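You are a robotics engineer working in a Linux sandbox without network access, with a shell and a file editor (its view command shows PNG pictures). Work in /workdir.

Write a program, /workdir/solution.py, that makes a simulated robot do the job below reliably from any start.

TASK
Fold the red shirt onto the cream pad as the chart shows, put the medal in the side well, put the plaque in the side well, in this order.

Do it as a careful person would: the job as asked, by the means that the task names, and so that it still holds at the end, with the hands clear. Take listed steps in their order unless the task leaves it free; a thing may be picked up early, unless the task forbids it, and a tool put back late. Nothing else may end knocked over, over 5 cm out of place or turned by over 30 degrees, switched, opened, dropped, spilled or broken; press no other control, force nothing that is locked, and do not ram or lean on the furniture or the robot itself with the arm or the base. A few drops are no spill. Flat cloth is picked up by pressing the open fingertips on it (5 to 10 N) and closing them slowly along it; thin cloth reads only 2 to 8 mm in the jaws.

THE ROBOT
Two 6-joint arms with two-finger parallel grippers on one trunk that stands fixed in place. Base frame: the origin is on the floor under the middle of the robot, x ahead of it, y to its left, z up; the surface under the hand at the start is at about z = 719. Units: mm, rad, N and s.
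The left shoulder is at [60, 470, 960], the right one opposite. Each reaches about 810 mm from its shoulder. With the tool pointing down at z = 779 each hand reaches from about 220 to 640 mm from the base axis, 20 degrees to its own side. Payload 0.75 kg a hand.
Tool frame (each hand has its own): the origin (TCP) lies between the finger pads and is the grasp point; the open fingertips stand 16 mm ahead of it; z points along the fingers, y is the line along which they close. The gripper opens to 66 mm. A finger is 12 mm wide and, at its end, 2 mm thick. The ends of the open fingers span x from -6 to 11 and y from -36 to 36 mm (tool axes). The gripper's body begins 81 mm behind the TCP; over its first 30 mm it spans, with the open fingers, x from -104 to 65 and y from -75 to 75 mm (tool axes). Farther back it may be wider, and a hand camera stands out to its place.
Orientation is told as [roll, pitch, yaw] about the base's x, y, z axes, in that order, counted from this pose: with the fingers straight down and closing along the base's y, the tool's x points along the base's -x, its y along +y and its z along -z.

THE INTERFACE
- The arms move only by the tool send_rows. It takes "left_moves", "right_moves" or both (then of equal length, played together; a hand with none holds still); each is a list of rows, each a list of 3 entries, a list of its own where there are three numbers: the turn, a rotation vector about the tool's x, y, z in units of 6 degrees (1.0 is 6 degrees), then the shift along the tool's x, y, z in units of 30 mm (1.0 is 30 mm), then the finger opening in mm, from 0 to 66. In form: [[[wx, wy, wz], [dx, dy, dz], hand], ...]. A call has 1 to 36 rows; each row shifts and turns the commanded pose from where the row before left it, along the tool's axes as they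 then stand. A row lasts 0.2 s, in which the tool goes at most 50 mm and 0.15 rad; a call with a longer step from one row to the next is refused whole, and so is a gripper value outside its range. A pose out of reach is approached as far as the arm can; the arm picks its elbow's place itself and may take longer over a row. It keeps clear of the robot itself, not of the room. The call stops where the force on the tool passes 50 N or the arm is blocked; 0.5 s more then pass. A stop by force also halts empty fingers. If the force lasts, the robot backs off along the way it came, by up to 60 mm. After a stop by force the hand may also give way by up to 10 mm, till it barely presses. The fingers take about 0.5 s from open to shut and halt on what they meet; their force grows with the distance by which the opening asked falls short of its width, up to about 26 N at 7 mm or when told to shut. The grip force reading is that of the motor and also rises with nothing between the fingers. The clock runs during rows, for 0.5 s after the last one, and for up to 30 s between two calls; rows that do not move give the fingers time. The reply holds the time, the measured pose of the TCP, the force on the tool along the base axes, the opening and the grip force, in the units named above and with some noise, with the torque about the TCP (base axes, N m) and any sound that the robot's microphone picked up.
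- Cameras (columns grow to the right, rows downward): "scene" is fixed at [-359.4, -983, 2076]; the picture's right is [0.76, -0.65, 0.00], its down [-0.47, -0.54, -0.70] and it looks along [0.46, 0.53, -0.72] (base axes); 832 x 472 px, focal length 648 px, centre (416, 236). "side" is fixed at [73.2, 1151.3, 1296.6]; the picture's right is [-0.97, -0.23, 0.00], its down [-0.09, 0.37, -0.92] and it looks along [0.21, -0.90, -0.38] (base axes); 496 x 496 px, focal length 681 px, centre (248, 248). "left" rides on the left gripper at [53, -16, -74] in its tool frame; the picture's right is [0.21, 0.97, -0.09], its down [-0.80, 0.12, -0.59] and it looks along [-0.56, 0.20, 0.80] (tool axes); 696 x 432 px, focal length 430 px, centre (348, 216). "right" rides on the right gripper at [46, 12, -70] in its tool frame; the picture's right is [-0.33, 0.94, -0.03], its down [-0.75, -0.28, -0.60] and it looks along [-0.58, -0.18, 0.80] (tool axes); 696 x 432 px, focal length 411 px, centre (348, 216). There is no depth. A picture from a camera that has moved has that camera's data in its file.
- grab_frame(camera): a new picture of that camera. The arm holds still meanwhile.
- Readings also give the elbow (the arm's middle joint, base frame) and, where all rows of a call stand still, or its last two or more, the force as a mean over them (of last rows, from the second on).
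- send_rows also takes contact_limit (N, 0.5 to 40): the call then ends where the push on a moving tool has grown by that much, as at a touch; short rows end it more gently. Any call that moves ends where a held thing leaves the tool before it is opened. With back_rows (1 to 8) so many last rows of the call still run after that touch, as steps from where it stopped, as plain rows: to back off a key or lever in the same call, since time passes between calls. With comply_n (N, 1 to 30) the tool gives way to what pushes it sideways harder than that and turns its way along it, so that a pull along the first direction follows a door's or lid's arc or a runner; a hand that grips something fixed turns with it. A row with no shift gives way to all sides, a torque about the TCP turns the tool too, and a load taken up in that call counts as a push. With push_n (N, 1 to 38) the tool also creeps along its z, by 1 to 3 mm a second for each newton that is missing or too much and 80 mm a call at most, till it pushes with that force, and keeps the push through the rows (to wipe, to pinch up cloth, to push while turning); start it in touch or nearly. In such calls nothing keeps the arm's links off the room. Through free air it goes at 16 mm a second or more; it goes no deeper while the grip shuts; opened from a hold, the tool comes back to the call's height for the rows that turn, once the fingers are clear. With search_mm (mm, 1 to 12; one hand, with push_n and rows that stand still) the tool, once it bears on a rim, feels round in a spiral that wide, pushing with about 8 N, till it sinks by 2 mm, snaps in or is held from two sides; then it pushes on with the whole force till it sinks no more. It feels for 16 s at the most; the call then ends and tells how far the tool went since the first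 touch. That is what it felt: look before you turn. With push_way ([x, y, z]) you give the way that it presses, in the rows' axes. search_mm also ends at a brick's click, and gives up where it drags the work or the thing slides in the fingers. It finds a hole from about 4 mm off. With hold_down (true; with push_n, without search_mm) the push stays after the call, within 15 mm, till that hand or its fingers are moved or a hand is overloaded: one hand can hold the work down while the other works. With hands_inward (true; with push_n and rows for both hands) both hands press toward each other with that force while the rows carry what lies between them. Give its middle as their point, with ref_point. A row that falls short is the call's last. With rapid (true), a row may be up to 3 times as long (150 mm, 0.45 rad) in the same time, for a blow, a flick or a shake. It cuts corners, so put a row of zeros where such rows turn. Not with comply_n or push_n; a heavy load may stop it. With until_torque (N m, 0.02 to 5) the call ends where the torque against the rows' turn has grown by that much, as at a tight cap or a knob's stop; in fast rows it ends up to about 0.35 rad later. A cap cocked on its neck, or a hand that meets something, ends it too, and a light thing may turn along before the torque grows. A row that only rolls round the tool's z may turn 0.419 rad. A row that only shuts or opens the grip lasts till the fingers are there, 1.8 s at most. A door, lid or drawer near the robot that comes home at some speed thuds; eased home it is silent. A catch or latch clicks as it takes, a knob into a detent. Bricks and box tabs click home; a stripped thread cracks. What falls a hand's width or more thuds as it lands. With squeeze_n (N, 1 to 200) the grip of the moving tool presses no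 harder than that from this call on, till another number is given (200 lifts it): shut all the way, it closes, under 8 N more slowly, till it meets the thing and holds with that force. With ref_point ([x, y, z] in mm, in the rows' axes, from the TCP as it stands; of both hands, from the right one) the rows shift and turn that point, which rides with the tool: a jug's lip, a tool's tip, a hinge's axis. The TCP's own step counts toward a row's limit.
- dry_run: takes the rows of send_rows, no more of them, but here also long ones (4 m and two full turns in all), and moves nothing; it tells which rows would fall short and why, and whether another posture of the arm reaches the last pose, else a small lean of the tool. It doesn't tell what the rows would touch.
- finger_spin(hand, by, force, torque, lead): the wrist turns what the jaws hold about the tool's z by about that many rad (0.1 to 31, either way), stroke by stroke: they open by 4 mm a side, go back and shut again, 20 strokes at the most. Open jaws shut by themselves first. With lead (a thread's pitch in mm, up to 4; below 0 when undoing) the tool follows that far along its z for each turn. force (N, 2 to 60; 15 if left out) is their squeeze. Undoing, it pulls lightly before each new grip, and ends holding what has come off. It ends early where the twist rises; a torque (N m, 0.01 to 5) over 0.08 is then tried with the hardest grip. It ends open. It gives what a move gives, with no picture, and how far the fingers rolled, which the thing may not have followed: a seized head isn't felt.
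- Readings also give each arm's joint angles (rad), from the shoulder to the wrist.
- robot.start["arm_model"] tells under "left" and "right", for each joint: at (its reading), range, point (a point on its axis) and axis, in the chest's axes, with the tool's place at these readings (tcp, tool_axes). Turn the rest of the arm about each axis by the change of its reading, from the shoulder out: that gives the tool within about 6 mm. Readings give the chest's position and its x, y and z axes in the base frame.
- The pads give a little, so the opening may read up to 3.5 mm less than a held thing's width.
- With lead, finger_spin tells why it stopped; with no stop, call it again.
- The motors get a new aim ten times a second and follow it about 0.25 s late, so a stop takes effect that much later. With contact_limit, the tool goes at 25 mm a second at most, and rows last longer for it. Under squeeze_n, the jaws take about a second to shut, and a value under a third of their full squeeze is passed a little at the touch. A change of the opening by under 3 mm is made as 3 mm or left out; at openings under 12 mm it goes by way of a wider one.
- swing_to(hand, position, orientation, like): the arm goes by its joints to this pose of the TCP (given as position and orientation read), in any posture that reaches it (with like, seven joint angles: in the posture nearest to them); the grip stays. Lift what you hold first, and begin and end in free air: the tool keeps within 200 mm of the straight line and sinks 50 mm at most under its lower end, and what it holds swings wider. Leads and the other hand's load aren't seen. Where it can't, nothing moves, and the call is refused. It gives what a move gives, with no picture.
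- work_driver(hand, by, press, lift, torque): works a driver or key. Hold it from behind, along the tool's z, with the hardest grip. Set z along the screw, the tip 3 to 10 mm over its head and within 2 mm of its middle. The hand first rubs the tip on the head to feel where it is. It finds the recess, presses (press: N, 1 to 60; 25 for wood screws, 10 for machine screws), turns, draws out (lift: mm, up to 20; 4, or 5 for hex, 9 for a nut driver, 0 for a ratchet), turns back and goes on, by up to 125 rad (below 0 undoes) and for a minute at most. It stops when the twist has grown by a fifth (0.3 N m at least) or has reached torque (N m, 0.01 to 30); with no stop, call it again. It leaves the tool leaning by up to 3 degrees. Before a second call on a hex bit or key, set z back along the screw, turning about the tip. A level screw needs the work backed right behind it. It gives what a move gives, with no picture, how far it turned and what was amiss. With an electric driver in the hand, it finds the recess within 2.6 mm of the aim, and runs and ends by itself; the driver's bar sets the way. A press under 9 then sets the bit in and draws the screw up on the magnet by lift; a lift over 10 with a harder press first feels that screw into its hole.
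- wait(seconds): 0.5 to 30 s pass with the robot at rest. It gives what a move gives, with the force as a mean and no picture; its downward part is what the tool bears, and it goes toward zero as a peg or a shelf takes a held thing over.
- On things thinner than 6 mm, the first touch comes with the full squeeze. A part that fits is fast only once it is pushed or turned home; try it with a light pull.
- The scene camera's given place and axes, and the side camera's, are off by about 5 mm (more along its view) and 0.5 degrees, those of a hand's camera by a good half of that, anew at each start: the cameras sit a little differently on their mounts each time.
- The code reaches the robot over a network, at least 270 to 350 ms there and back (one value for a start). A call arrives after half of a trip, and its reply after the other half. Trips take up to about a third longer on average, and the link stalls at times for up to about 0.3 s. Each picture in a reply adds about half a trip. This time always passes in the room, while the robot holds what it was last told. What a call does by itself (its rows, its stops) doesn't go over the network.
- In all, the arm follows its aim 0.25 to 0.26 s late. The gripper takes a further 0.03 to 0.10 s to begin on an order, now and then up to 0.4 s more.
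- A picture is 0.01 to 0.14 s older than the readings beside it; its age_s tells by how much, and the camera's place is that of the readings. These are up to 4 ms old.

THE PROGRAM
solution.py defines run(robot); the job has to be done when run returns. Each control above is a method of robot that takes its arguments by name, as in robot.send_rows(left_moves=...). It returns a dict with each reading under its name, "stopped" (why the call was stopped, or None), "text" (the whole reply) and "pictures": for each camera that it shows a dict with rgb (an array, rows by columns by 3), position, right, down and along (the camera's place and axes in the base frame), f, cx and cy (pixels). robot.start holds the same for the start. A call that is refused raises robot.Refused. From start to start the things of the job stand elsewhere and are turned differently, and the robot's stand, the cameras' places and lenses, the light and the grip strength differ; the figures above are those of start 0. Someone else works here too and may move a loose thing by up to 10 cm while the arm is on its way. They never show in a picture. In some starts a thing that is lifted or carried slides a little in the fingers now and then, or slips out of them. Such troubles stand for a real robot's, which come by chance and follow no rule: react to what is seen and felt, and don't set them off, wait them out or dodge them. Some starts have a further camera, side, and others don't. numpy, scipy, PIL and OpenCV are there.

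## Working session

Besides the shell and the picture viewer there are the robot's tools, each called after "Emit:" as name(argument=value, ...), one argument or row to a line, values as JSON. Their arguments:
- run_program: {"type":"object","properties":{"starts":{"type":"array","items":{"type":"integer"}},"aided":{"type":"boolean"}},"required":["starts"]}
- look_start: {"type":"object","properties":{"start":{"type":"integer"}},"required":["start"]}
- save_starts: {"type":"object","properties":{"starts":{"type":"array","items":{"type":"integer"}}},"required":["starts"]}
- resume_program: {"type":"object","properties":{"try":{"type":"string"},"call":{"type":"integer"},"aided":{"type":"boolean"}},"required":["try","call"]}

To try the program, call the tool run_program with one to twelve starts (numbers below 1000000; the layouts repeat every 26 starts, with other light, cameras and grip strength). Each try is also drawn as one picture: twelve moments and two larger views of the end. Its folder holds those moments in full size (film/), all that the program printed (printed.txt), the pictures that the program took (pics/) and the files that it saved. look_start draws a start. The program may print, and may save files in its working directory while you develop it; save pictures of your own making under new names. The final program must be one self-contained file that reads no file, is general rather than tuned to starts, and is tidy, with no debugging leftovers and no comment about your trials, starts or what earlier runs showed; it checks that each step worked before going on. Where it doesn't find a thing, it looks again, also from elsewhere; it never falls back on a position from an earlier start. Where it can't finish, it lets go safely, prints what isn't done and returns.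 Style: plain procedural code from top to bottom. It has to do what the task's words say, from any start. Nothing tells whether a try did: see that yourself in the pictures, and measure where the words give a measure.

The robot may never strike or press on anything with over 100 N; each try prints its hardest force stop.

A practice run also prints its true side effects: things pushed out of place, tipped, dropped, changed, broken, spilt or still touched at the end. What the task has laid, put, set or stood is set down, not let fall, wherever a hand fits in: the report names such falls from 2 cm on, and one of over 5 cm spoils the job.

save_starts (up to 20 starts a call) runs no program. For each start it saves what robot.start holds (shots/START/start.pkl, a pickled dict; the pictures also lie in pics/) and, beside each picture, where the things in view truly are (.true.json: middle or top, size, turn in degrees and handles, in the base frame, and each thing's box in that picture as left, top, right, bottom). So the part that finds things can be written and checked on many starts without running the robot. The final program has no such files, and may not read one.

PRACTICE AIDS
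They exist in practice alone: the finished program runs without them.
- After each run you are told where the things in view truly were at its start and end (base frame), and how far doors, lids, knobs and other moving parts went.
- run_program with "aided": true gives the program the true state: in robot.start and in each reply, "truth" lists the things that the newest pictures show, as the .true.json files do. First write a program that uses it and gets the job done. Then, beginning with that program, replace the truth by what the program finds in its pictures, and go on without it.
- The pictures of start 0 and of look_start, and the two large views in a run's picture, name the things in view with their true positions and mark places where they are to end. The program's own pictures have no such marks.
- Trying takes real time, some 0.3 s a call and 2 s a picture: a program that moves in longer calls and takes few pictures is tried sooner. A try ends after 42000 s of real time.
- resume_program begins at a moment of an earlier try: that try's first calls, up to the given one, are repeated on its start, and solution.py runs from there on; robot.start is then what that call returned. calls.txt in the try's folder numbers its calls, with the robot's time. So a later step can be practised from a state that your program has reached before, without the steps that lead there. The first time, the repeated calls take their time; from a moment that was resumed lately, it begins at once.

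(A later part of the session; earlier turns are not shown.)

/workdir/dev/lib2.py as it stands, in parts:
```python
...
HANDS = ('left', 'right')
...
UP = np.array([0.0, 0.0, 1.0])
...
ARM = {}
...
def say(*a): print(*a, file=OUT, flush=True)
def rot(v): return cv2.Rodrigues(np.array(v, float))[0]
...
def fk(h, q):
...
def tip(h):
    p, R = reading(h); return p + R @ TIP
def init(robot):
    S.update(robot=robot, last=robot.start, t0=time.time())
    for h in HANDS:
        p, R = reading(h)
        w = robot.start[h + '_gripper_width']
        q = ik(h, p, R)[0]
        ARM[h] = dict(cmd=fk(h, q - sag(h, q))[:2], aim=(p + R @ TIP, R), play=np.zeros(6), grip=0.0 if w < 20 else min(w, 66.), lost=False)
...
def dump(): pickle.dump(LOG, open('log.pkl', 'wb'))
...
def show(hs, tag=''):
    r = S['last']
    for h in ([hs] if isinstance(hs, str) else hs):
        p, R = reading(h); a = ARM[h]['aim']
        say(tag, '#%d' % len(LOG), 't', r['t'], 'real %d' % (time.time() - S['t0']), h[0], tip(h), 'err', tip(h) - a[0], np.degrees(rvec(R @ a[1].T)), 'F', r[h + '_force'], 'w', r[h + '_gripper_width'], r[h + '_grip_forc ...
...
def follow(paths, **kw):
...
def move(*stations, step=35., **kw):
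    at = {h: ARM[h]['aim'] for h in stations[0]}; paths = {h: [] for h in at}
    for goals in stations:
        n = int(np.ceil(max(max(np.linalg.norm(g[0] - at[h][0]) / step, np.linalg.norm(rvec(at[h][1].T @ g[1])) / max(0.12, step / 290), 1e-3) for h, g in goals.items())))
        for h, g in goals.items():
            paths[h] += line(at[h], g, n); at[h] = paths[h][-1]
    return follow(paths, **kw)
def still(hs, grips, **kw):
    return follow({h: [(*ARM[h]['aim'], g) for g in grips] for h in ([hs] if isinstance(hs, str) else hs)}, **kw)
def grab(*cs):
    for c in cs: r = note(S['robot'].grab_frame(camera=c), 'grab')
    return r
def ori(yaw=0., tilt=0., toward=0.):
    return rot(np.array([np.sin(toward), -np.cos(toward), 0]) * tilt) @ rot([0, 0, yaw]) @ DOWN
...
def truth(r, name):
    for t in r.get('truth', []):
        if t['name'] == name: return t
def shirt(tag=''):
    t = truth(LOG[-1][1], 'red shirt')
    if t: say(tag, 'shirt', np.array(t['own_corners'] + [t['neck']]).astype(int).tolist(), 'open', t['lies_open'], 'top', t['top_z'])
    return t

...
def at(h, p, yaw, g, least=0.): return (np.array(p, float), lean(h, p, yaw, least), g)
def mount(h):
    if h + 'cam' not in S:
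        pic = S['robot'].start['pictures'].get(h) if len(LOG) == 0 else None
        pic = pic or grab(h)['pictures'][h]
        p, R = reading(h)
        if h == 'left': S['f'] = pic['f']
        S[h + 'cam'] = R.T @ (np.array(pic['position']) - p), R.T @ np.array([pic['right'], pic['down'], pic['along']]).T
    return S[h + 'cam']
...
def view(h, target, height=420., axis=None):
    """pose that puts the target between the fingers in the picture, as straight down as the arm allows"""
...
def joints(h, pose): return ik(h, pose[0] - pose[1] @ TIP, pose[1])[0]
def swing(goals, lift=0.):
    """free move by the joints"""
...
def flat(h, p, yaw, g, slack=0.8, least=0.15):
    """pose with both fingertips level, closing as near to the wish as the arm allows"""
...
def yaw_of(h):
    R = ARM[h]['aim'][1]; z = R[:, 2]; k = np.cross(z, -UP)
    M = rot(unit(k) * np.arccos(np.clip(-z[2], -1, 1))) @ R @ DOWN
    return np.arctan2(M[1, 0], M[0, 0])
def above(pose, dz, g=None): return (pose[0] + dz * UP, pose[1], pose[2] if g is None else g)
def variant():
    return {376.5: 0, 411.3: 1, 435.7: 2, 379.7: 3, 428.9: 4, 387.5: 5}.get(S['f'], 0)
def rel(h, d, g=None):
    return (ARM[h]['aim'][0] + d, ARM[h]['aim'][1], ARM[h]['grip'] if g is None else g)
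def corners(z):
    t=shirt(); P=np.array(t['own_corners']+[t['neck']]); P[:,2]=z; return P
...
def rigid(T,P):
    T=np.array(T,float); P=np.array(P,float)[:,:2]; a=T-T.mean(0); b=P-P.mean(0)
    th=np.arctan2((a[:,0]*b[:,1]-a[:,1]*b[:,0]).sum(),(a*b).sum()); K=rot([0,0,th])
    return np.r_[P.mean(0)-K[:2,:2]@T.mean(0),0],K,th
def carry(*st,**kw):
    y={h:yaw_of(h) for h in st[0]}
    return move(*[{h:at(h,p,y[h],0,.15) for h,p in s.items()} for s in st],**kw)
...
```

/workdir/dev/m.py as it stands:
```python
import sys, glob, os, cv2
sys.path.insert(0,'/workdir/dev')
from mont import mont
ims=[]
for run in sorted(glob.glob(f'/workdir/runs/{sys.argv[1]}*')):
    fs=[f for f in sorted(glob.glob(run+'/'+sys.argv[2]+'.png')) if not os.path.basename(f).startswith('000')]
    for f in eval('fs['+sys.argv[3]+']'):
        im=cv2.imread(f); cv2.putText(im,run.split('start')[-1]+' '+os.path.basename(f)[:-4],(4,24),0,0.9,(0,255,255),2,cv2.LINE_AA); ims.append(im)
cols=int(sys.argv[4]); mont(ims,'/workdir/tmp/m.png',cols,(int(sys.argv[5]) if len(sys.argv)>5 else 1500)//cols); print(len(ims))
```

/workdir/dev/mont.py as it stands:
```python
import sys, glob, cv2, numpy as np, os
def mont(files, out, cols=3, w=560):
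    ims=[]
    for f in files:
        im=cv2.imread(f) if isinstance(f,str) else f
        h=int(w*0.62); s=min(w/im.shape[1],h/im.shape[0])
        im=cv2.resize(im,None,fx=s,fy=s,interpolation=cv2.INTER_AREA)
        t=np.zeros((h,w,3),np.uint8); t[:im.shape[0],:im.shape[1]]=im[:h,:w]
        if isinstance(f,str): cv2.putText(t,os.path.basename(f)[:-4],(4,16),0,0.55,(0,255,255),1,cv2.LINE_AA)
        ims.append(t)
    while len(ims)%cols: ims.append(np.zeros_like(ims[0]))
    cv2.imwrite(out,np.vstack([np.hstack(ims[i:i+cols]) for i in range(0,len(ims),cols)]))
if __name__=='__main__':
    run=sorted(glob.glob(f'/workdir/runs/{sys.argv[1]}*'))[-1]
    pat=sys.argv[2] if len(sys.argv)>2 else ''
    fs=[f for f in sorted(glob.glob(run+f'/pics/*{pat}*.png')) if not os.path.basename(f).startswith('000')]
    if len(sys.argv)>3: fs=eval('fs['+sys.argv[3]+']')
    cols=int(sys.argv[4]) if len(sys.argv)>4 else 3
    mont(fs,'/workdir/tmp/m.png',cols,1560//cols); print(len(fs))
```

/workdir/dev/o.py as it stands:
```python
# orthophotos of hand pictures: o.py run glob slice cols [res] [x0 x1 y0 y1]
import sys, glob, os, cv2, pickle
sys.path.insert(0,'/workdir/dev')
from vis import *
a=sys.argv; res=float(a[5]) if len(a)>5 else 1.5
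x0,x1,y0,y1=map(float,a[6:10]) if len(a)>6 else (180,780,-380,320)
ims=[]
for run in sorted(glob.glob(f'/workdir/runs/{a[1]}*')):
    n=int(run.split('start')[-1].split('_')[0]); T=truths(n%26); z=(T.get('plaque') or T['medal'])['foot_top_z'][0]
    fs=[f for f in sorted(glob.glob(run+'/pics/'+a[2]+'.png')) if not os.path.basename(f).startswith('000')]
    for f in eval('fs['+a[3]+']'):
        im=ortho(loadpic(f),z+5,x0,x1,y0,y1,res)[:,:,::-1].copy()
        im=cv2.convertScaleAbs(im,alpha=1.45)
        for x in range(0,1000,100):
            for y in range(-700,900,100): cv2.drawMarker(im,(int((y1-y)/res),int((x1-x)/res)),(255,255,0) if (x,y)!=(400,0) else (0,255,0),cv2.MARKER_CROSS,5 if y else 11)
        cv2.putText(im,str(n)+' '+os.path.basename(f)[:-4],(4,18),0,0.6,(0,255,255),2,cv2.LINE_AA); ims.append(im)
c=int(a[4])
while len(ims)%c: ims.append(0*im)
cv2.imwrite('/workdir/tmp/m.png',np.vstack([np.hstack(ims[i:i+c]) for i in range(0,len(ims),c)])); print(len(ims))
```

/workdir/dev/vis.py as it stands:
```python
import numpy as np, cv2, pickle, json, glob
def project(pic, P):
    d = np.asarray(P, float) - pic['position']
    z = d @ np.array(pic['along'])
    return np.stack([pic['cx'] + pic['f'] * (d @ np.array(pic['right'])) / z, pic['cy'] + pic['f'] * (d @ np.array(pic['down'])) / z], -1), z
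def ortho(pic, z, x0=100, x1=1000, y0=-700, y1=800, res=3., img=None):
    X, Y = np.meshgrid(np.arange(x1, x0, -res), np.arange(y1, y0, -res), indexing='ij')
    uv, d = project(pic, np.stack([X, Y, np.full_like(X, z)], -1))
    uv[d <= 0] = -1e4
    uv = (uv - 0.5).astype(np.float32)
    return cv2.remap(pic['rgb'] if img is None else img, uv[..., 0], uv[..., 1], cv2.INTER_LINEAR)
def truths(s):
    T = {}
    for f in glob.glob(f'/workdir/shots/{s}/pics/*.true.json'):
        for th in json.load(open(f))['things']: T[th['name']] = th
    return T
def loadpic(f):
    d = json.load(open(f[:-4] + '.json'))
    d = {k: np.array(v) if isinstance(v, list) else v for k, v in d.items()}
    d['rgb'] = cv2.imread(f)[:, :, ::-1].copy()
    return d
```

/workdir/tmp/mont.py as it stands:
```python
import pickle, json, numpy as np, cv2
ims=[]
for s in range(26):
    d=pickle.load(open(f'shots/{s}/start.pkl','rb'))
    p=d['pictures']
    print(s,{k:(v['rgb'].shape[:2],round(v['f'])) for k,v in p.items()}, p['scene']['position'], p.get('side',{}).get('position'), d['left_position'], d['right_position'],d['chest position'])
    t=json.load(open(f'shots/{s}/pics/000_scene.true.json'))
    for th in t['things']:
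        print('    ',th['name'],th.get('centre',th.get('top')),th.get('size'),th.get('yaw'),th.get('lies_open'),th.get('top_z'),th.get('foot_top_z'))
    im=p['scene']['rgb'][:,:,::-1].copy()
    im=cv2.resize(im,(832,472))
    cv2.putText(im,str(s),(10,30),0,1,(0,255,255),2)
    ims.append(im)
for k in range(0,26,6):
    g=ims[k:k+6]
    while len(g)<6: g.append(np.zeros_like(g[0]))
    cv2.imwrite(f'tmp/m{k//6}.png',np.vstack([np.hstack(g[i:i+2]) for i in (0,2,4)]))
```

View /workdir/tmp/m.png

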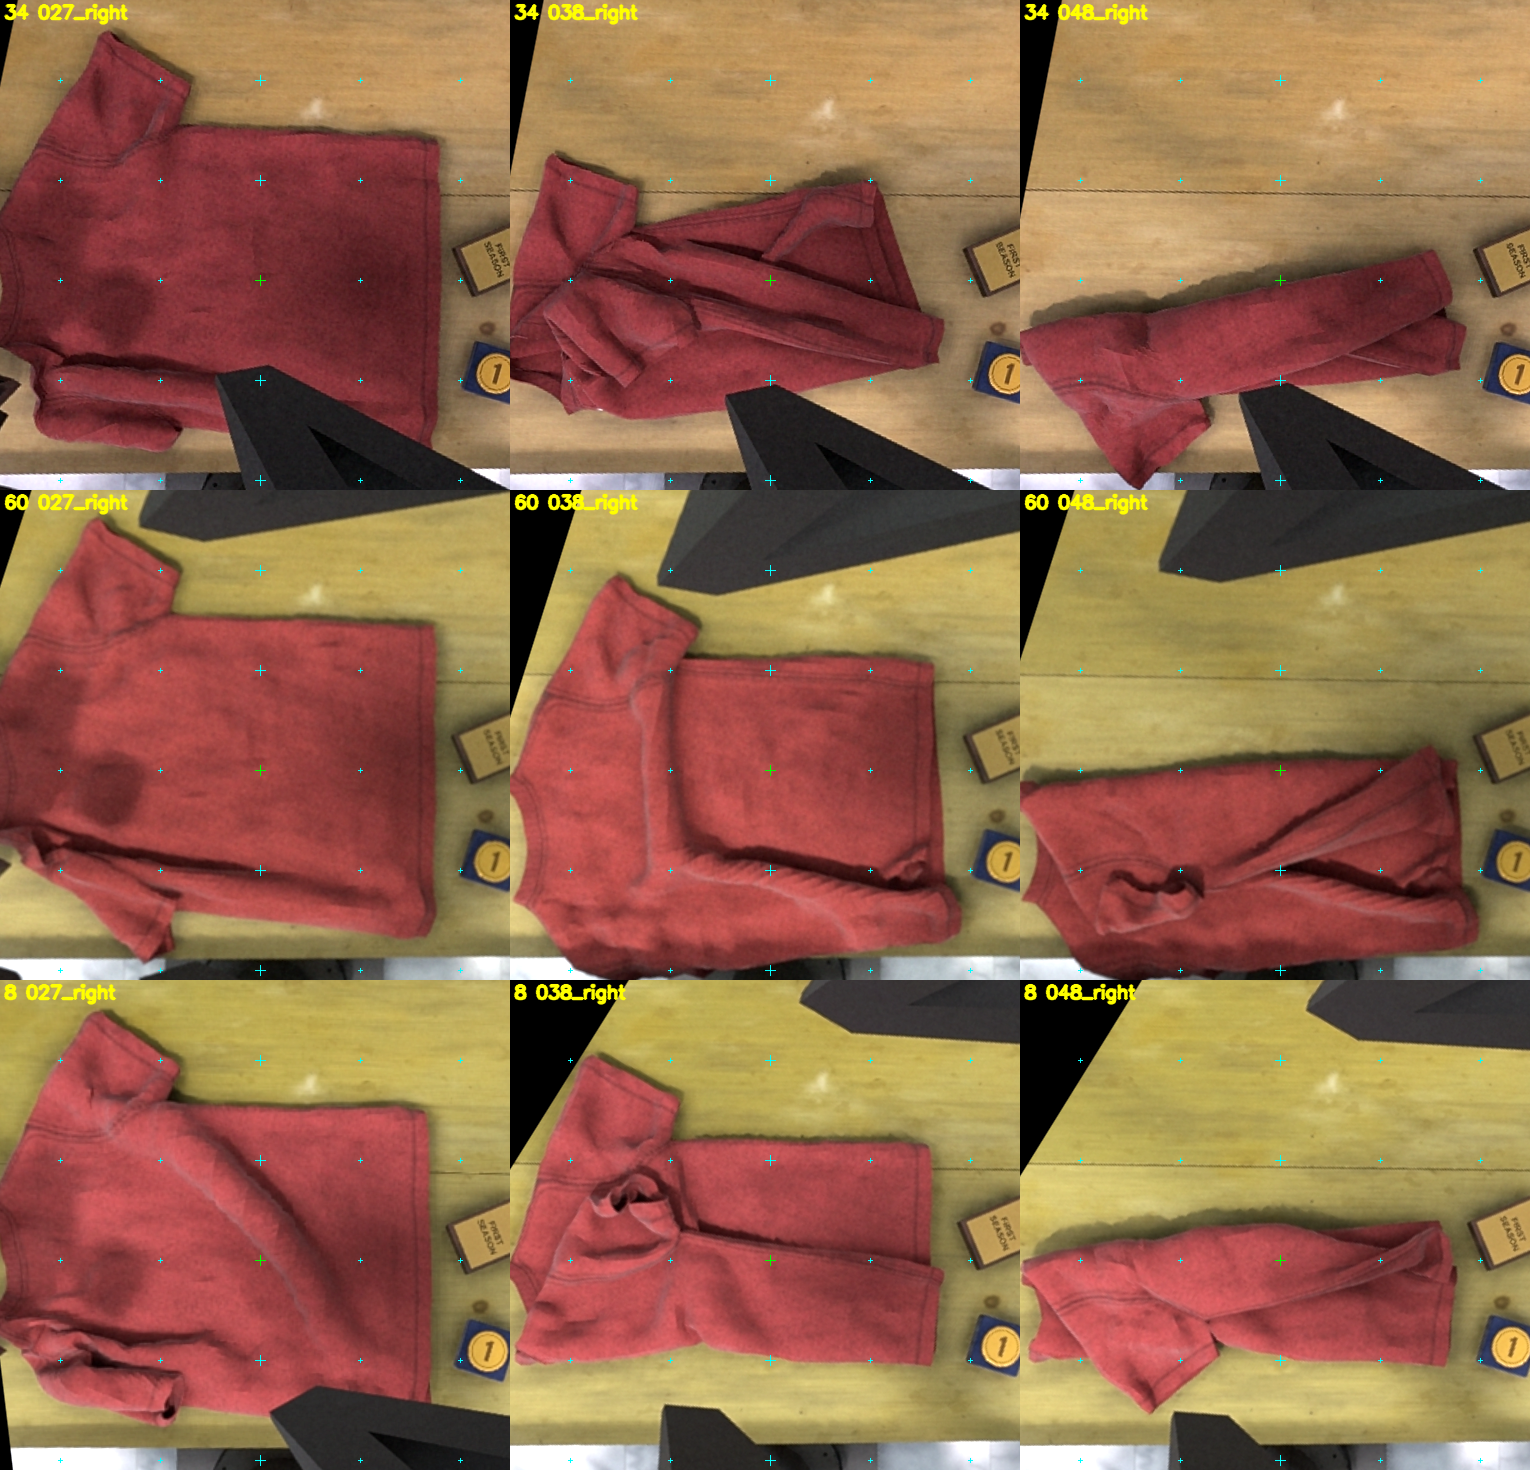

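```bash
cd /workdir && cat >> dev/lib2.py <<'E'
def take(goals,depth=4.5):
    swing({h:above(g,100) for h,g in goals.items()})
    move({h:above(g,25) for h,g in goals.items()},{h:above(g,5) for h,g in goals.items()},{h:above(g,-3+8*abs(g[1][2,0])) for h,g in goals.items()}); show(list(goals),'touch')
    low={h:(np.r_[g[0][:2],tip(h)[2]-depth],g[1]) for h,g in goals.items()}
    follow({h:[(*low[h],g[2]),(*low[h],g[2]),(*low[h],0)] for h,g in goals.items()}); show(list(goals),'pinch')
def let_go(hs,g=34,slide=np.zeros(3)):
    move({h:rel(h,0*UP,g) for h in hs},{h:rel(h,0*UP,g) for h in hs},{h:rel(h,slide+12*UP,g) for h in hs},{h:rel(h,slide+80*UP,g) for h in hs})
REST={'left':(np.array([330,420,1000.]),ori(-.2),50),'right':(np.array([330,-420,1000.]),ori(.2),50)}
def peek(l,r,hl=480,hr=520):
    swing({'left':view('left',l,hl),'right':view('right',r,hr)}); grab('left','right')
E
cat > dev/pre.py <<'E'
def run(robot):
    init(robot); mount('left'); mount('right'); V=variant()
    z=truth(robot.start,'medal')['foot_top_z'][0]; edge=240
    for name,to in (('medal',[290,-385]),('plaque',[375,-395])):
        t=truth(robot.start,name); y=(np.radians(t['yaw'])+(np.pi/2 if t['size'][0]<t['size'][1] else 0)+np.pi/2)%np.pi-np.pi/2
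        g=(np.r_[t['centre'][:2],z+5],ori(y),66); e=(np.r_[to,z+5],ori(y),0)
        swing({'right':above(g,80)}); move({'right':g}); still('right',[0],squeeze_n=15)
        move({'right':above(g,35,0)},{'right':above(e,35)},{'right':e}); let_go(['right'],66); still('right',[66],squeeze_n=200)
    sh=truth(robot.start,'red shirt'); c=np.array(sh['centre']); c[2]=z
    d=np.array(sh['own_corners'][3])-c; psi=np.arctan2(d[1],d[0])-np.pi/2; H=rot([0,0,psi])
    yaw=psi-np.pi/2
    take({'left':flat('left',c+H@[-6,114,0],yaw,50)})
    carry(*[{'left':c+H@[0,dy,dz]} for dy,dz in((150,170),(220,260),(260,290))])
    B=corners(z)[2]
    take({'right':flat('right',B+H@[-20,15,0],psi+np.pi/2,40)})
    a=0.45; F=rot([0,0,a]); o=np.array([385,-90,z]); th=np.pi/2+a; K=rot([0,0,th])
    def both(x,dz,w): return {'left':at('left',o+F@[x,w/2,dz],-np.pi/2+a,0,.3),'right':at('right',o+F@[x,-w/2,dz],np.pi/2+a,0,.3)}
    move({'left':at('left',[400,220,z+330],-np.pi/2+a/2,0,.3),'right':at('right',[450,-110,z+280],np.pi/2+a/2,0,.3)},both(150,400,445),both(300,370,445),both(270,290,445),both(50,40,445),both(0,15,445)); show(HANDS)
    let_go(HANDS)
    C,D,B,A,N=corners(z)
    take({'left':flat('left',N+K@[88,20,0],a-np.pi/2,30),'right':flat('right',N+K@[-88,20,0],a+np.pi/2,30)})
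    carry(*[{h:N+K@[s*86,102-82*np.cos(t),14+62*np.sin(t)] for h,s in(('left',1),('right',-1))} for t in np.radians([35,70,110,145,180])])
    let_go(HANDS,slide=K@[0,20,0]); peek([430,70,z],[480,-160,z],520,560)
    C,D,B,A,N=corners(z)
    o,K,th=rigid([[150,0],[245,330],[0,415],[-150,0],[-245,330]],[C,A,N,D,B]); o[2]=z; say('frame',o,th,[(K.T@(p-o))[:2] for p in (C,D,B,A,N)])
    take({'right':flat('right',A+K@[-18,-5,0],th-np.pi/2-.45,36),'left':flat('left',C+K@[-10,16,0],th-np.pi/2,36)})
    yl,yr=yaw_of('left'),yaw_of('right'); turn=np.pi-th
    xf=290; yh=160; ft=137; fh=50; sep=305
    def side(xl,zl,xr,zr): return {'left':at('left',[xf+xl,yh-16,z+zl],yl+turn,0,.3),'right':at('right',[xf+xr,yh-16-sep,z+zr],yr+turn,0,.3)}
    m={'left':at('left',[560,160,z+270],yl+turn*.5,0,.3),'right':at('right',[560-sep*.53,160-sep*.85,z+350],yr+turn*.5,0,.3)}
    move({'left':rel('left',K@[-30,0,70]),'right':rel('right',K@[-70,0,140])},m,side(260,fh+370,260,ft+370)); show(HANDS); shirt(); grab('side')
    move(side(390,fh+360,390,ft+360),side(345,fh+320,345,ft+320),side(40,fh+45,40,ft+45),side(-30,fh+5,-62,ft+5)); shirt()
    carry(*[{h:np.array([xf-f*np.cos(t),yh-v,z+16+.75*f*np.sin(t)]) for h,f,v in(('right',ft-8,16+sep),('left',fh-8,16))} for t in np.radians([95,125,155,180])]); show(HANDS); shirt()
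    let_go(HANDS,slide=np.array([15,0,0])); peek([420,60,z],[430,-150,z])
    C,D,B,A,N=corners(z)
    o,K,th=rigid([[-150,0],[-245,330],[0,415]],[D,B,N]); o[2]=z; say('frame',o,th,[(K.T@(p-o))[:2] for p in (C,D,B,A,N)])
    take({'right':flat('right',B+K@[18,-5,0],th%(2*np.pi)-np.pi+.45,36),'left':flat('left',D+K@[10,16,0],-np.pi/2,36)})
    carry(*[{h:o+K@[-(90+f*np.cos(t)),v,16+.7*f*np.sin(t)] for h,f,v in(('right',ft-8,16+sep),('left',fh-8,16))} for t in np.radians([35,70,100,130,155,180])]); show(HANDS); shirt()
    let_go(HANDS,slide=np.array([-15,0,0])); peek([390,60,z],[390,-150,z],420,440)
    C,D,B,A,N=corners(z); say('frame',[(K.T@(p-o))[:2] for p in (C,D,B,A,N)])
E
echo "    dump()" > dev/end.py
cat dev/lib2.py dev/pre.py dev/end.py > solution.py
```

```text
(no output)
```

Emit:
run_program(
  starts=[8,34,60],
  aided=true,
)

```text
start 8: the program ran to its end; ended at 119 s after 48 calls; force stops 0; side effects: none; picture: runs/018_start8/film.png
truly, at the start (base frame, mm): red shirt middle [399.0, -20.0, 746.0], its own corners (two of the hem, then the upper outer ends) [[344.0, -24.0, 727.0], [405.0, -16.0, 726.0], [408.0, -90.0, 726.0], [400.0, 103.0, 726.0]], the middle of its top edge [455.0, -4.0, 726.0], 22% lying open; medal middle [324.0, -254.0, 735.0], turned -107.0 degrees; side well top [395.0, 351.0, 730.0], turned -89.0 degrees; plaque middle [437.0, -257.0, 733.0], turned -157.0 degrees; shadow box middle [392.0, 461.0, 740.0], turned -89.0 degrees
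truly, at the end (base frame, mm): red shirt middle [384.0, -60.0, 734.0], its own corners (two of the hem, then the upper outer ends) [[371.0, 163.0, 741.0], [400.0, 163.0, 744.0], [356.0, -164.0, 758.0], [417.0, -164.0, 754.0]], the middle of its top edge [387.0, -254.0, 726.0], 43% lying open; medal middle [288.0, -384.0, 735.0], turned -106.0 degrees; side well top [395.0, 351.0, 730.0], turned -89.0 degrees; plaque middle [370.0, -395.0, 733.0], turned -156.0 degrees
truly, parts that move: white frame strut turns from 0 (shut) to 38 (open) degrees: 38.4 at the start, 38.4 to 38.4 on the way, 38.4 at the end

start 34: the program ran to its end; ended at 113 s after 48 calls; force stops 0; side effects: none; picture: runs/018_start34/film.png
truly, at the start (base frame, mm): red shirt middle [399.0, -20.0, 746.0], its own corners (two of the hem, then the upper outer ends) [[344.0, -24.0, 727.0], [405.0, -16.0, 726.0], [408.0, -90.0, 726.0], [400.0, 103.0, 726.0]], the middle of its top edge [455.0, -4.0, 726.0], 22% lying open; medal middle [324.0, -254.0, 735.0], turned -107.0 degrees; side well top [395.0, 351.0, 730.0], turned -89.0 degrees; plaque middle [437.0, -257.0, 733.0], turned -157.0 degrees; shadow box middle [392.0, 461.0, 740.0], turned -89.0 degrees
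truly, at the end (base frame, mm): red shirt middle [387.0, -56.0, 734.0], its own corners (two of the hem, then the upper outer ends) [[360.0, 167.0, 735.0], [407.0, 165.0, 752.0], [362.0, -160.0, 761.0], [438.0, -146.0, 749.0]], the middle of its top edge [401.0, -250.0, 726.0], 43% lying open; medal middle [286.0, -384.0, 735.0], turned -106.0 degrees; side well top [395.0, 351.0, 730.0], turned -89.0 degrees; plaque middle [373.0, -395.0, 733.0], turned -156.0 degrees
truly, parts that move: white frame strut turns from 0 (shut) to 38 (open) degrees: 38.4 at the start, 38.4 to 38.4 on the way, 38.4 at the end

start 60: the program crashed; ended at 89 s after 43 calls; force stops 1, the hardest at 68 N; side effects: none; picture: runs/018_start60/film.png
truly, at the start (base frame, mm): red shirt middle [399.0, -20.0, 746.0], its own corners (two of the hem, then the upper outer ends) [[344.0, -24.0, 727.0], [405.0, -16.0, 726.0], [408.0, -90.0, 726.0], [400.0, 103.0, 726.0]], the middle of its top edge [455.0, -4.0, 726.0], 22% lying open; medal middle [324.0, -254.0, 735.0], turned -107.0 degrees; side well top [395.0, 351.0, 730.0], turned -89.0 degrees; plaque middle [437.0, -257.0, 733.0], turned -157.0 degrees
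truly, at the end (base frame, mm): red shirt middle [488.0, -59.0, 730.0], its own corners (two of the hem, then the upper outer ends) [[606.0, 175.0, 732.0], [735.0, -103.0, 737.0], [476.0, -321.0, 733.0], [385.0, 128.0, 730.0]], the middle of its top edge [425.0, -131.0, 732.0], 82% lying open; medal middle [288.0, -383.0, 735.0], turned -107.0 degrees; side well top [395.0, 351.0, 730.0], turned -89.0 degrees; plaque middle [374.0, -394.0, 733.0], turned -156.0 degrees; folding chart middle [900.0, -146.0, 857.0], turned -86.0 degrees
Traceback (most recent call last):
  File "solution.py", line 252, in run
    take({'right':flat('right',B+K@[18,-5,0],th%(2*np.pi)-np.pi+.45,36),'left':flat('left',D+K@[10,16,0],-np.pi/2,36)})
    ~~~~^^^^^^^^^^^^^^^^^^^^^^^^^^^^^^^^^^^^^^^^^^^^^^^^^^^^^^^^^^^^^^^^^^^^^^^^^^^^^^^^^^^^^^^^^^^^^^^^^^^^^^^^^^^^^^^
  File "solution.py", line 210, in take
    follow({h:[(*low[h],g[2]),(*low[h],g[2]),(*low[h],0)] for h,g in goals.items()}); show(list(goals),'pinch')
    ~~~~~~^^^^^^^^^^^^^^^^^^^^^^^^^^^^^^^^^^^^^^^^^^^^^^^^^^^^^^^^^^^^^^^^^^^^^^^^^^
  File "solution.py", line 84, in follow
    r = note(S['robot'].send_rows(**{h + '_moves': v[i:i + 36] for h, v in rows.items()}, **kw), 'move')
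             ~~~~~~~~~~~~~~~~~~~~^^^^^^^^^^^^^^^^^^^^^^^^^^^^^^^^^^^^^^^^^^^^^^^^^^^^^^^^^^^^^^
Refused: row 1 steps farther than a row can; nothing moved
```

```bash
cd /workdir && R=$(ls runs | tail -1 | cut -c1-3) && cat runs/${R}_start8/out.txt | cut -c1-170 && python3 dev/m.py $R 'pics/*' '-7:' 7 2100
```

```text
touch #14 t 26.0 real 23 l [392.9  94.2 725.3] err [-1.1  0.2  2.1] [ 0.2  0.1 -0.3] F [-2.6, 4.1, 8.2] w 49.6 0.1 
pinch #15 t 28.1 real 36 l [400.7  95.3 724.8] err [6.8 1.2 4. ] [-0.4 -0.8  0.3] F [1.5, 0.9, 6.5] w 3.1 28.2 
 shirt [[339, 119, 726], [415, 103, 726], [454, -40, 737], [400, 244, 1017], [472, 196, 785]] open 0.32 top 1034.0
touch #18 t 36.5 real 90 r [432.9 -19.9 731.4] err [-1.2  4.9  8.2] [ 0.5 -0.3  0.4] F [-1.8, -3.1, 8.7] w 39.9 0.9 
pinch #19 t 39.2 real 107 r [432.1 -20.6 731.7] err [-2.   4.2  4.8] [ 0.6 -0.3  0.3] F [2.1, 3.5, 2.9] w 3.4 29.0 
 #20 t 47.5 real 174 l [286.2 112.2 738.2] err [-2.   1.8 -1.8] [0.4 0.1 0.2] F [-0.6, 0.7, 0.6] w 2.9 27.8 
 #20 t 47.5 real 174 r [ 479.4 -290.9  739.4] err [-2.3 -0.6 -0.6] [0.1 0.3 0.4] F [1.8, 2.1, -1.7] w 3.1 29.7 
 shirt [[608, 161, 726], [726, -103, 737], [510, -300, 734], [298, 126, 730], [499, -40, 731]] open 0.7 top 751.0
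touch #23 t 54.4 real 193 l [445.9  30.8 729.9] err [3.2 0.3 6.7] [-0.5 -0.5 -0.3] F [-6.0, 7.7, 7.8] w 30.0 0.6 
touch #23 t 54.4 real 193 r [ 528.3 -138.4  730.5] err [  9.  -10.5   7.3] [-0.2 -0.1 -1.2] F [-4.5, -8.1, 11.0] w 30.7 1.6 
pinch #24 t 60.7 real 259 l [445.7  31.5 730.5] err [3.  0.9 5.1] [-0.4 -0.2 -0.2] F [-2.5, 3.7, 2.8] w 0.0 22.6 
pinch #24 t 60.7 real 259 r [ 529.9 -138.4  731.3] err [ 10.7 -10.5   5.3] [-0.1 -0.4 -1.2] F [1.4, -3.4, 4.4] w 4.0 6.5 
 shirt [[608, 161, 726], [730, -99, 736], [478, -328, 731], [390, 121, 729], [433, -138, 735]] open 0.81 top 757.0
frame [726.2  26.3 725. ] 1.9666835781133352 [array([169.8,  57.1]), array([-117.1,   44.8]), array([-231.2,  365.6]), array([217. , 273.7]), array([-38.5, 333.9])]
touch #31 t 75.0 real 304 r [398.5 112.8 735.3] err [-3.1  6.4  9.7] [ 0.9 -0.5  0.1] F [-2.0, -5.5, 5.2] w 35.9 0.0 
touch #31 t 75.0 real 304 l [597.2 144.4 729.7] err [ 0.1 -1.2  5.6] [-0.1 -0.4  0.1] F [-5.6, 3.9, 4.4] w 35.9 0.1 
pinch #32 t 77.1 real 318 r [397.7 112.  734.9] err [-3.8  5.7  4.1] [ 0.8 -0.2  0.1] F [3.9, 4.4, -0.7] w 1.9 29.0 
pinch #32 t 77.1 real 318 l [598.5 143.7 729.8] err [ 1.4 -1.9  4.6] [-0.2 -0.7  0.2] F [-3.4, 1.1, 2.9] w 3.1 25.3 
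UNREACHABLE left [606.3 123.5 781.2] -0.050164049719312986
UNREACHABLE left [608.7 117.9 795.2] -0.07951758711348078
UNREACHABLE left [602.6 123.2 820.2] -0.005757136021922331
 #33 t 82.0 real 347 l [ 550.7  144.9 1143.4] err [ 0.7  0.9 -1.6] [0.3 0.2 0.2] F [-0.6, 0.3, -1.9] w 2.9 25.5 
 #33 t 82.0 real 347 r [ 550.1 -156.5 1227.5] err [ 0.1  4.5 -4.5] [-0.1  0.2  0. ] F [-2.1, -2.0, -3.7] w 1.9 29.3 
 shirt [[555, 155, 1137], [536, 161, 858], [584, -155, 762], [553, -146, 1219], [624, -226, 1007]] open 0.14 top 1231.0
 shirt [[265, 157, 771], [523, 164, 733], [624, -160, 734], [229, -155, 858], [385, -249, 726]] open 0.86 top 874.0
 #36 t 90.8 real 400 l [330.2 142.9 740.1] err [-1.8 -1.1 -0.9] [ 0.2  0.2 -0.3] F [-1.3, 1.3, 1.8] w 2.9 25.1 
 #36 t 90.8 real 400 r [ 418.6 -161.   741.7] err [-0.4 -0.   0.7] [ 0.1 -0.1  0.4] F [-2.7, -1.7, 1.9] w 1.9 29.1 
 shirt [[334, 155, 735], [523, 164, 733], [624, -160, 734], [417, -155, 732], [386, -251, 726]] open 0.71 top 758.0
 shirt [[354, 161, 742], [523, 164, 733], [624, -160, 734], [449, -162, 747], [386, -252, 726]] open 0.71 top 759.0
frame [372.5 161.9 725. ] -3.113914702143921 [array([18.5,  0.4]), array([-150.5,    2.1]), array([-242.5,  328.8]), array([-67.5, 325.9]), array([ -2. , 414.1])]
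touch #42 t 102.3 real 422 r [ 610.3 -154.8  731. ] err [4.4 0.7 7.1] [ 0.5 -0.4 -0.5] F [-4.7, -3.7, 6.4] w 35.7 0.1 
touch #42 t 102.3 real 422 l [513.  146.9 725.7] err [-0.4 -0.8  2.5] [-0.2  0.  -0.1] F [-3.5, 1.6, 7.2] w 36.1 0.2 
pinch #43 t 104.0 real 436 r [ 610.3 -154.2  730.2] err [4.4 1.3 3.7] [ 0.6 -0.7 -0.4] F [4.4, 2.5, 2.8] w 2.7 29.7 
pinch #43 t 104.0 real 436 l [514.1 145.  726.4] err [ 0.7 -2.7  5.2] [-0.5 -0.2  0. ] F [-4.7, 2.5, 7.2] w 2.3 28.2 
 #44 t 107.5 real 462 l [419.1 148.8 738.7] err [-1.8  1.6 -2.3] [0.1 0.  0.2] F [0.0, 0.4, 0.7] w 2.3 29.1 
 #44 t 107.5 real 462 r [ 341.7 -161.3  740.4] err [-0.7 -1.3 -0.6] [ 0.1  0.2 -0.4] F [1.2, -0.3, 2.2] w 2.7 29.1 
 shirt [[372, 163, 742], [421, 163, 740], [357, -157, 741], [416, -163, 753], [393, -254, 726]] open 0.41 top 768.0
 shirt [[371, 163, 741], [400, 163, 744], [356, -164, 758], [417, -164, 754], [387, -254, 726]] open 0.43 top 771.0
frame [array([ 1.5, -1.1]), array([-27.5,  -0.3]), array([ 25.5, 325.3]), array([-35.5, 327. ]), array([ -3. , 416.2])]
19
```

View /workdir/tmp/m.png

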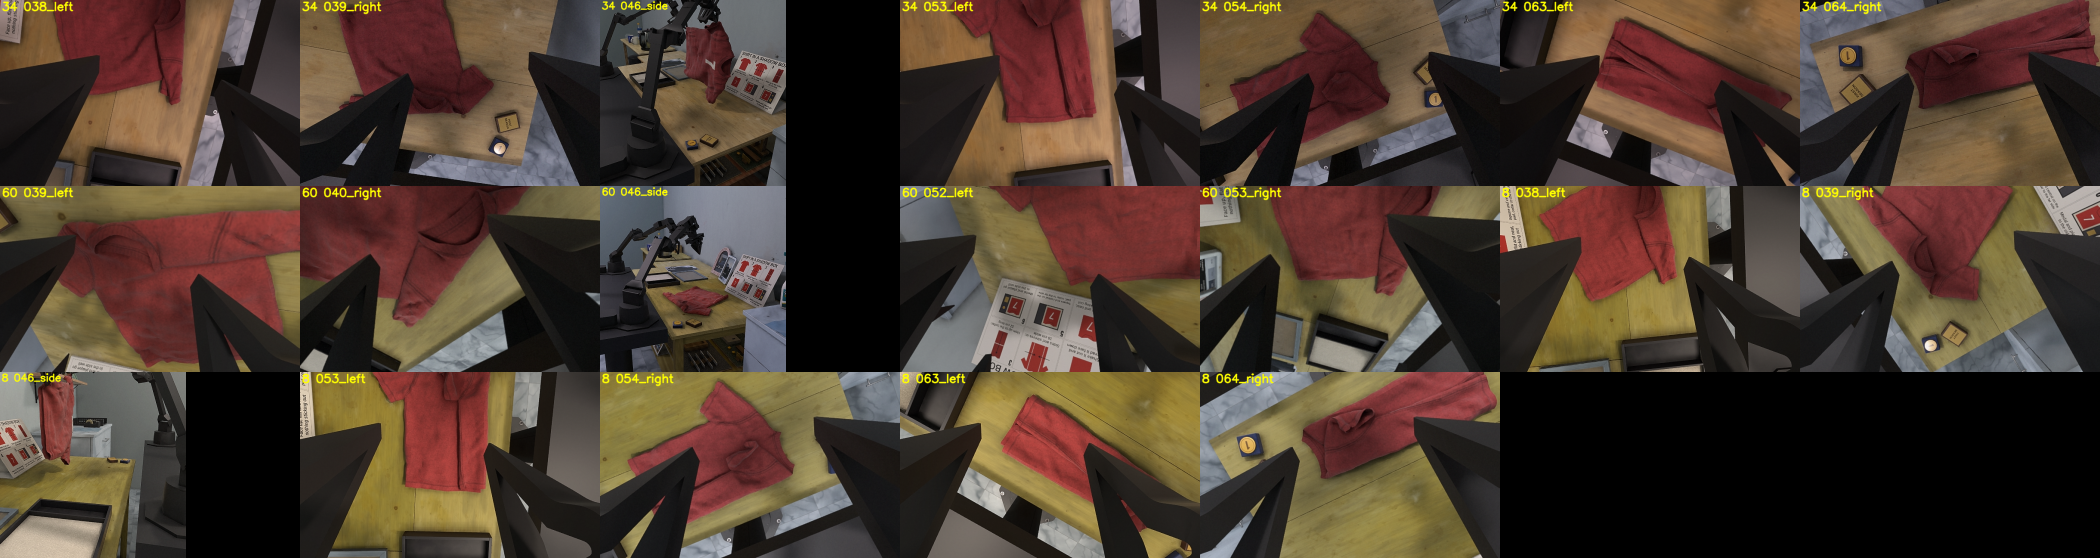

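```bash
cd /workdir && sed -n 9,22p runs/018_start60/out.txt | cut -c1-260; sed -n 9,16p runs/018_start34/out.txt | cut -c1-200; python3 dev/o.py '018_start[38]' '*[fh]t' '-4:' 4 1.1 240 660 -290 200
```

```text
touch #23 t 56.5 real 184 l [444.8  33.4 729.7] err [4.1 0.9 6.5] [-0.5 -0.6 -0. ] F [-6.3, 9.3, 9.0] w 29.7 0.0 
touch #23 t 56.5 real 184 r [ 523.9 -137.7  730.2] err [  6.7 -11.8   7. ] [-0.6  0.3 -1.2] F [-5.0, -8.0, 11.7] w 30.5 2.1 
pinch #24 t 62.8 real 230 l [444.4  34.3 728.8] err [3.6 1.7 3.6] [-0.4 -0.3  0. ] F [-3.9, 4.6, 2.5] w 0.0 0.0 
pinch #24 t 62.8 real 230 r [ 526.7 -136.5  731.1] err [  9.4 -10.5   5.4] [-0.  -0.5 -1.1] F [1.1, -5.0, 5.5] w 5.1 4.6 
 shirt [[606, 175, 732], [735, -103, 737], [476, -321, 733], [385, 128, 730], [425, -131, 732]] open 0.82 top 758.0
frame [724.2  31.5 725. ] 1.9617579368705276 [array([177.7,  54.6]), array([-128.5,   41.3]), array([-231.4,  363.8]), array([218.4, 276.8]), array([-36.3, 338.5])]
touch #31 t 74.3 real 265 r [ 503.3 -159.5  820.8] err [ 106.8 -272.8   94.9] [-35.5 -12.8  76.7] F [-12.9, -7.2, -5.7] w 35.9 0.1 {'stops so far': '1, the hardest at 68 N'}
touch #31 t 74.3 real 265 l [383.8 -85.3 820.2] err [-211.2 -244.9   96.4] [-11.8   1.3 -34.4] F [9.7, 10.3, 7.8] w 35.9 0.3 {'stops so far': '1, the hardest at 68 N'}
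pinch #32 t 75.4 real 266 r [ 480.1 -162.3  894.5] err [  83.6 -275.5   78.2] [-34.7 -10.4  71.7] F [0.1, -11.4, -5.8] w 35.9 0.0 {'left hand out of reach, approached as far as the arm can': 'row 1 (row 1: the arm would meet the other arm; short by 9.0 mm and 
pinch #32 t 75.4 real 266 l [369.7 -79.1 895.8] err [-225.4 -238.7   80.1] [-11.4   2.4 -37. ] F [0.5, 11.2, 3.5] w 35.9 0.1 {'left hand out of reach, approached as far as the arm can': 'row 1 (row 1: the arm would meet the other arm; short by 9.0 mm and 0.0 r
UNREACHABLE left [601.9 143.  857.7] -0.038082412711369217
UNREACHABLE left [604.2 137.5 871.7] -0.08850997226567946
UNREACHABLE left [606.5 131.9 885.7] -0.14080493874418076
UNREACHABLE left [598.7 136.6 903.9] -0.08694010559082548
touch #23 t 52.4 real 170 l [440.6  28.7 729.9] err [ 3.9 -0.8  6.7] [-0.5 -0.6  0. ] F [-6.1, 8.0, 7.6] w 30.1 0.1 
touch #23 t 52.4 real 170 r [ 522.7 -140.5  730.6] err [  9.4 -11.6   7.4] [-0.1 -0.3 -1.4] F [-2.9, -7.9, 11.7] w 30.1 2.2 
pinch #24 t 58.8 real 228 l [439.5  30.4 729.9] err [2.8 0.9 4.5] [-0.2 -0.2 -0.4] F [-1.6, 2.8, 2.4] w 0.0 16.3 
pinch #24 t 58.8 real 228 r [ 523.2 -139.8  731.2] err [  9.9 -10.9   5.1] [ 0.2 -0.5 -1.4] F [4.0, -1.1, 5.1] w 3.4 6.8 
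 shirt [[612, 158, 734], [728, -111, 735], [473, -321, 730], [345, 122, 732], [421, -127, 747]] open 0.81 top 762.0
frame [714.4  26.5 725. ] 1.963451654361025 [array([160.7,  44.3]), array([-132.2,   40.1]), array([-228.6,  356. ]), array([229.6, 304.8]), array([-29.5, 329.8])]
touch #31 t 73.4 real 269 r [359.7 110.7 735.1] err [ 3.2  3.4 10.3] [ 1.  -0.7 -0.1] F [-2.2, -5.6, 6.7] w 35.6 0.0 
touch #31 t 73.4 real 269 l [602.  141.5 729.9] err [ 1.  -1.1  5.5] [-0.3 -0.5  0.2] F [-3.8, 2.9, 2.8] w 36.0 0.1 
8
```

View /workdir/tmp/m.png

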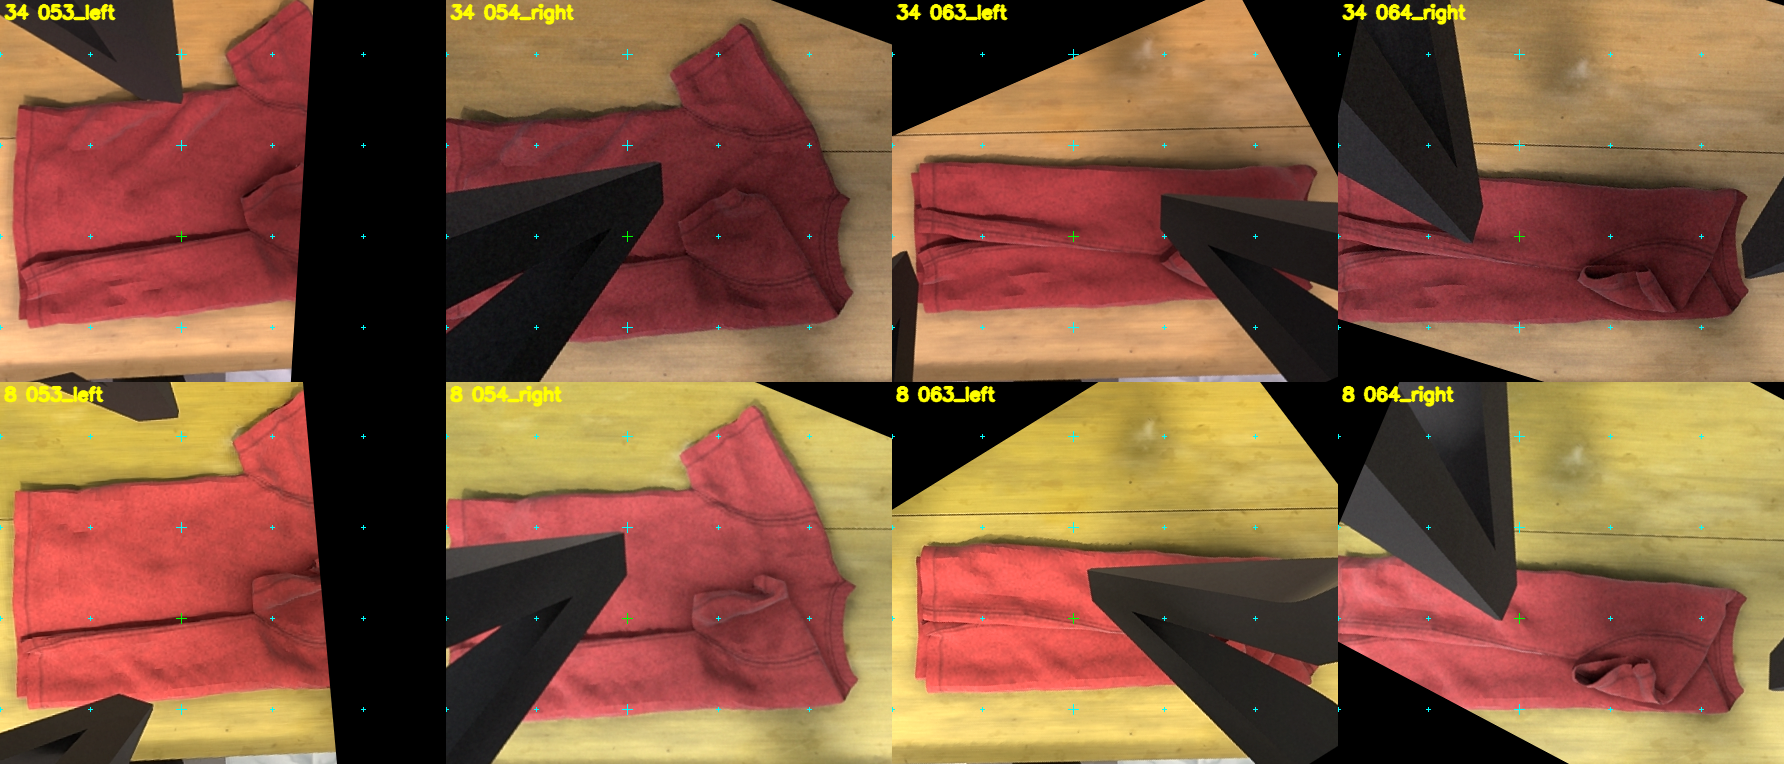

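```bash
cd /workdir && cat >> dev/lib2.py <<'E'
BALLS=np.array([[0,0,0,30],[0,0,-50,50],[0,38,-97,40],[0,-38,-97,40],[-65,0,-100,45],[35,0,-95,35],[0,0,-150,50],[0,0,-200,50]],float)
def balls(h,q):
    p,R,_,at=fk(h,q)
    return np.vstack([np.c_[p+BALLS[:,:3]@R.T,BALLS[:,3]],np.c_[np.linspace(at[2],at[3],6)[:5],[45.]*5]])
def gap(ql,qr):
    a,b=balls('left',ql),balls('right',qr)
    return (np.linalg.norm(a[:,None,:3]-b[None,:,:3],axis=2)-a[:,None,3]-b[None,:,3]).min()
swing0=swing
def swing(goals):
    now={h:joints(h,ARM[h]['aim']) for h in HANDS}
    one=[{h:g} for h,g in goals.items()]
    plans=[[goals],one,one[::-1]]+[[{h:REST[h]}]+o for h in HANDS for o in (one,one[::-1])]+[[REST,goals]]
    best=None
    for plan in plans:
        q=dict(now); gaps=[]
        for leg in plan:
            e={**q,**{h:joints(h,g) for h,g in leg.items()}}
            gaps+=[gap(*[q[h]+(e[h]-q[h])*t for h in HANDS]) for t in np.linspace(0,1,15)]; q=e
        ok=min(gaps)-min(30,gaps[0]-3,gaps[-1]-3 if len(goals)==2 else 30)
        if best is None or ok>best[0]: best=ok,plan,gaps[-1]
        if ok>=0: break
    if best[0]<0 or len(best[1])>1 or best[2]<20: say('swing',best[0],[list(l) for l in best[1]],best[2])
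    for leg in best[1]: r=swing0(leg)
    return r
E
python3 - <<'E'
s=open('/workdir/dev/pre.py').read()
s=s.replace("N+K@[88,20,0],a-np.pi/2,30)","N+K@[115,30,0],a-np.pi/2,30,least=.3)").replace("N+K@[-88,20,0],a+np.pi/2,30)","N+K@[-115,30,0],a+np.pi/2,30,least=.3)")
s=s.replace("[s*86,102-82*np.cos(t),14+62*np.sin(t)]","[s*113,104-74*np.cos(t),14+55*np.sin(t)]")
s=s.replace("move({'left':rel('left',K@[-30,0,70]),'right':rel('right',K@[-70,0,140])},m,","move({'left':at('left',ARM['left']['aim'][0]+K@[-30,0,70],yl,0,.3),'right':at('right',ARM['right']['aim'][0]+K@[-70,0,140],yr,0,.3)},m,")
s=s.replace("""np.array([xf-f*np.cos(t),yh-v,z+16+.75*f*np.sin(t)]) for h,f,v in(('right',ft-8,16+sep),('left',fh-8,16))} for t in np.radians([95,125,155,180])])""",
"""np.array([xf-k-(f-k)*np.cos(t),yh-v,z+14+.7*(f-k)*np.sin(t)]) for h,f,v,k in(('right',ft-8,16+sep+5,12),('left',fh-8,16,5))} for t in np.radians([45,70,95,125,155,180])])""")
s=s.replace("""[-(90+f*np.cos(t)),v,16+.7*f*np.sin(t)] for h,f,v in(('right',ft-8,16+sep),('left',fh-8,16))}""","""[-(90+k+(f-k)*np.cos(t)),v,14+.62*(f-k)*np.sin(t)] for h,f,v,k in(('right',ft-8,16+sep+5,12),('left',fh-8,16,5))}""")
s=s.replace("slide=np.array([15,0,0])","slide=np.array([5,0,0])").replace("slide=np.array([-15,0,0])","slide=np.array([-5,0,0])").replace("xf=290; yh=160","xf=285; yh=140")
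open('/workdir/dev/pre.py','w').write(s)
E
cat > dev/e12.py <<'E'
    pad=np.array([391,504,742.]); o=N-K@[0,415,0]
    take({'left':flat('left',o+K@[80,18,0],-np.pi/2,44,.3,.5),'right':flat('right',o+K@[-80,18,0],np.pi/2,44,.6,.5)})
    def hem(v,h): return {'left':at('left',o+K@[77,v,h],-np.pi/2,0,.55),'right':at('right',o+K@[-77,v,h],yr,0,.55)}
    yr=yaw_of('right')
    move(hem(18,125)); N2=corners(z)[4]; L=(K.T@(N2-o))[1]; say('slide',415-L,gap(*[joints(h,ARM[h]['aim']) for h in HANDS]))
    move(hem(L-215,170),hem(L-120,130),hem(L-45,35)); show(HANDS); shirt()
    let_go(HANDS,36); swing({'right':view('right',[390,-60,z],480),'left':REST['left']}); grab('right','side')
    C,D,B,A,N=corners(z)
    p=N+K@[0,[-205,-205,-195][V],0]; y0=[0,0,-np.pi/2][V]+th%(2*np.pi)-np.pi; y1=y0+np.pi/2
    take({'left':at('left',p,y0,[56,56,36][V])})
    def L_(p,y): return {'left':at('left',p,y,0)}
    move(L_(p+K@[0,70,130],y0),L_(p+K@[0,90,250],y0),L_([400,250,z+280],(y0+y1)/2)); show('left'); shirt(); grab('scene','side')
    move(L_(pad+[135,0,250],y1)); shirt(); grab('side')
    move(L_(pad+[110,0,205],y1),L_(pad+[0,0,125],y1),L_(pad+[-70,0,55],y1),L_(pad+[-95,0,18],y1)); shirt()
    let_go(['left'],40); swing({'left':view('left',pad,450)}); grab('left','side'); shirt()
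    dump()
E
cat dev/lib2.py dev/pre.py dev/e12.py > solution.py
```

```text
(no output)
```

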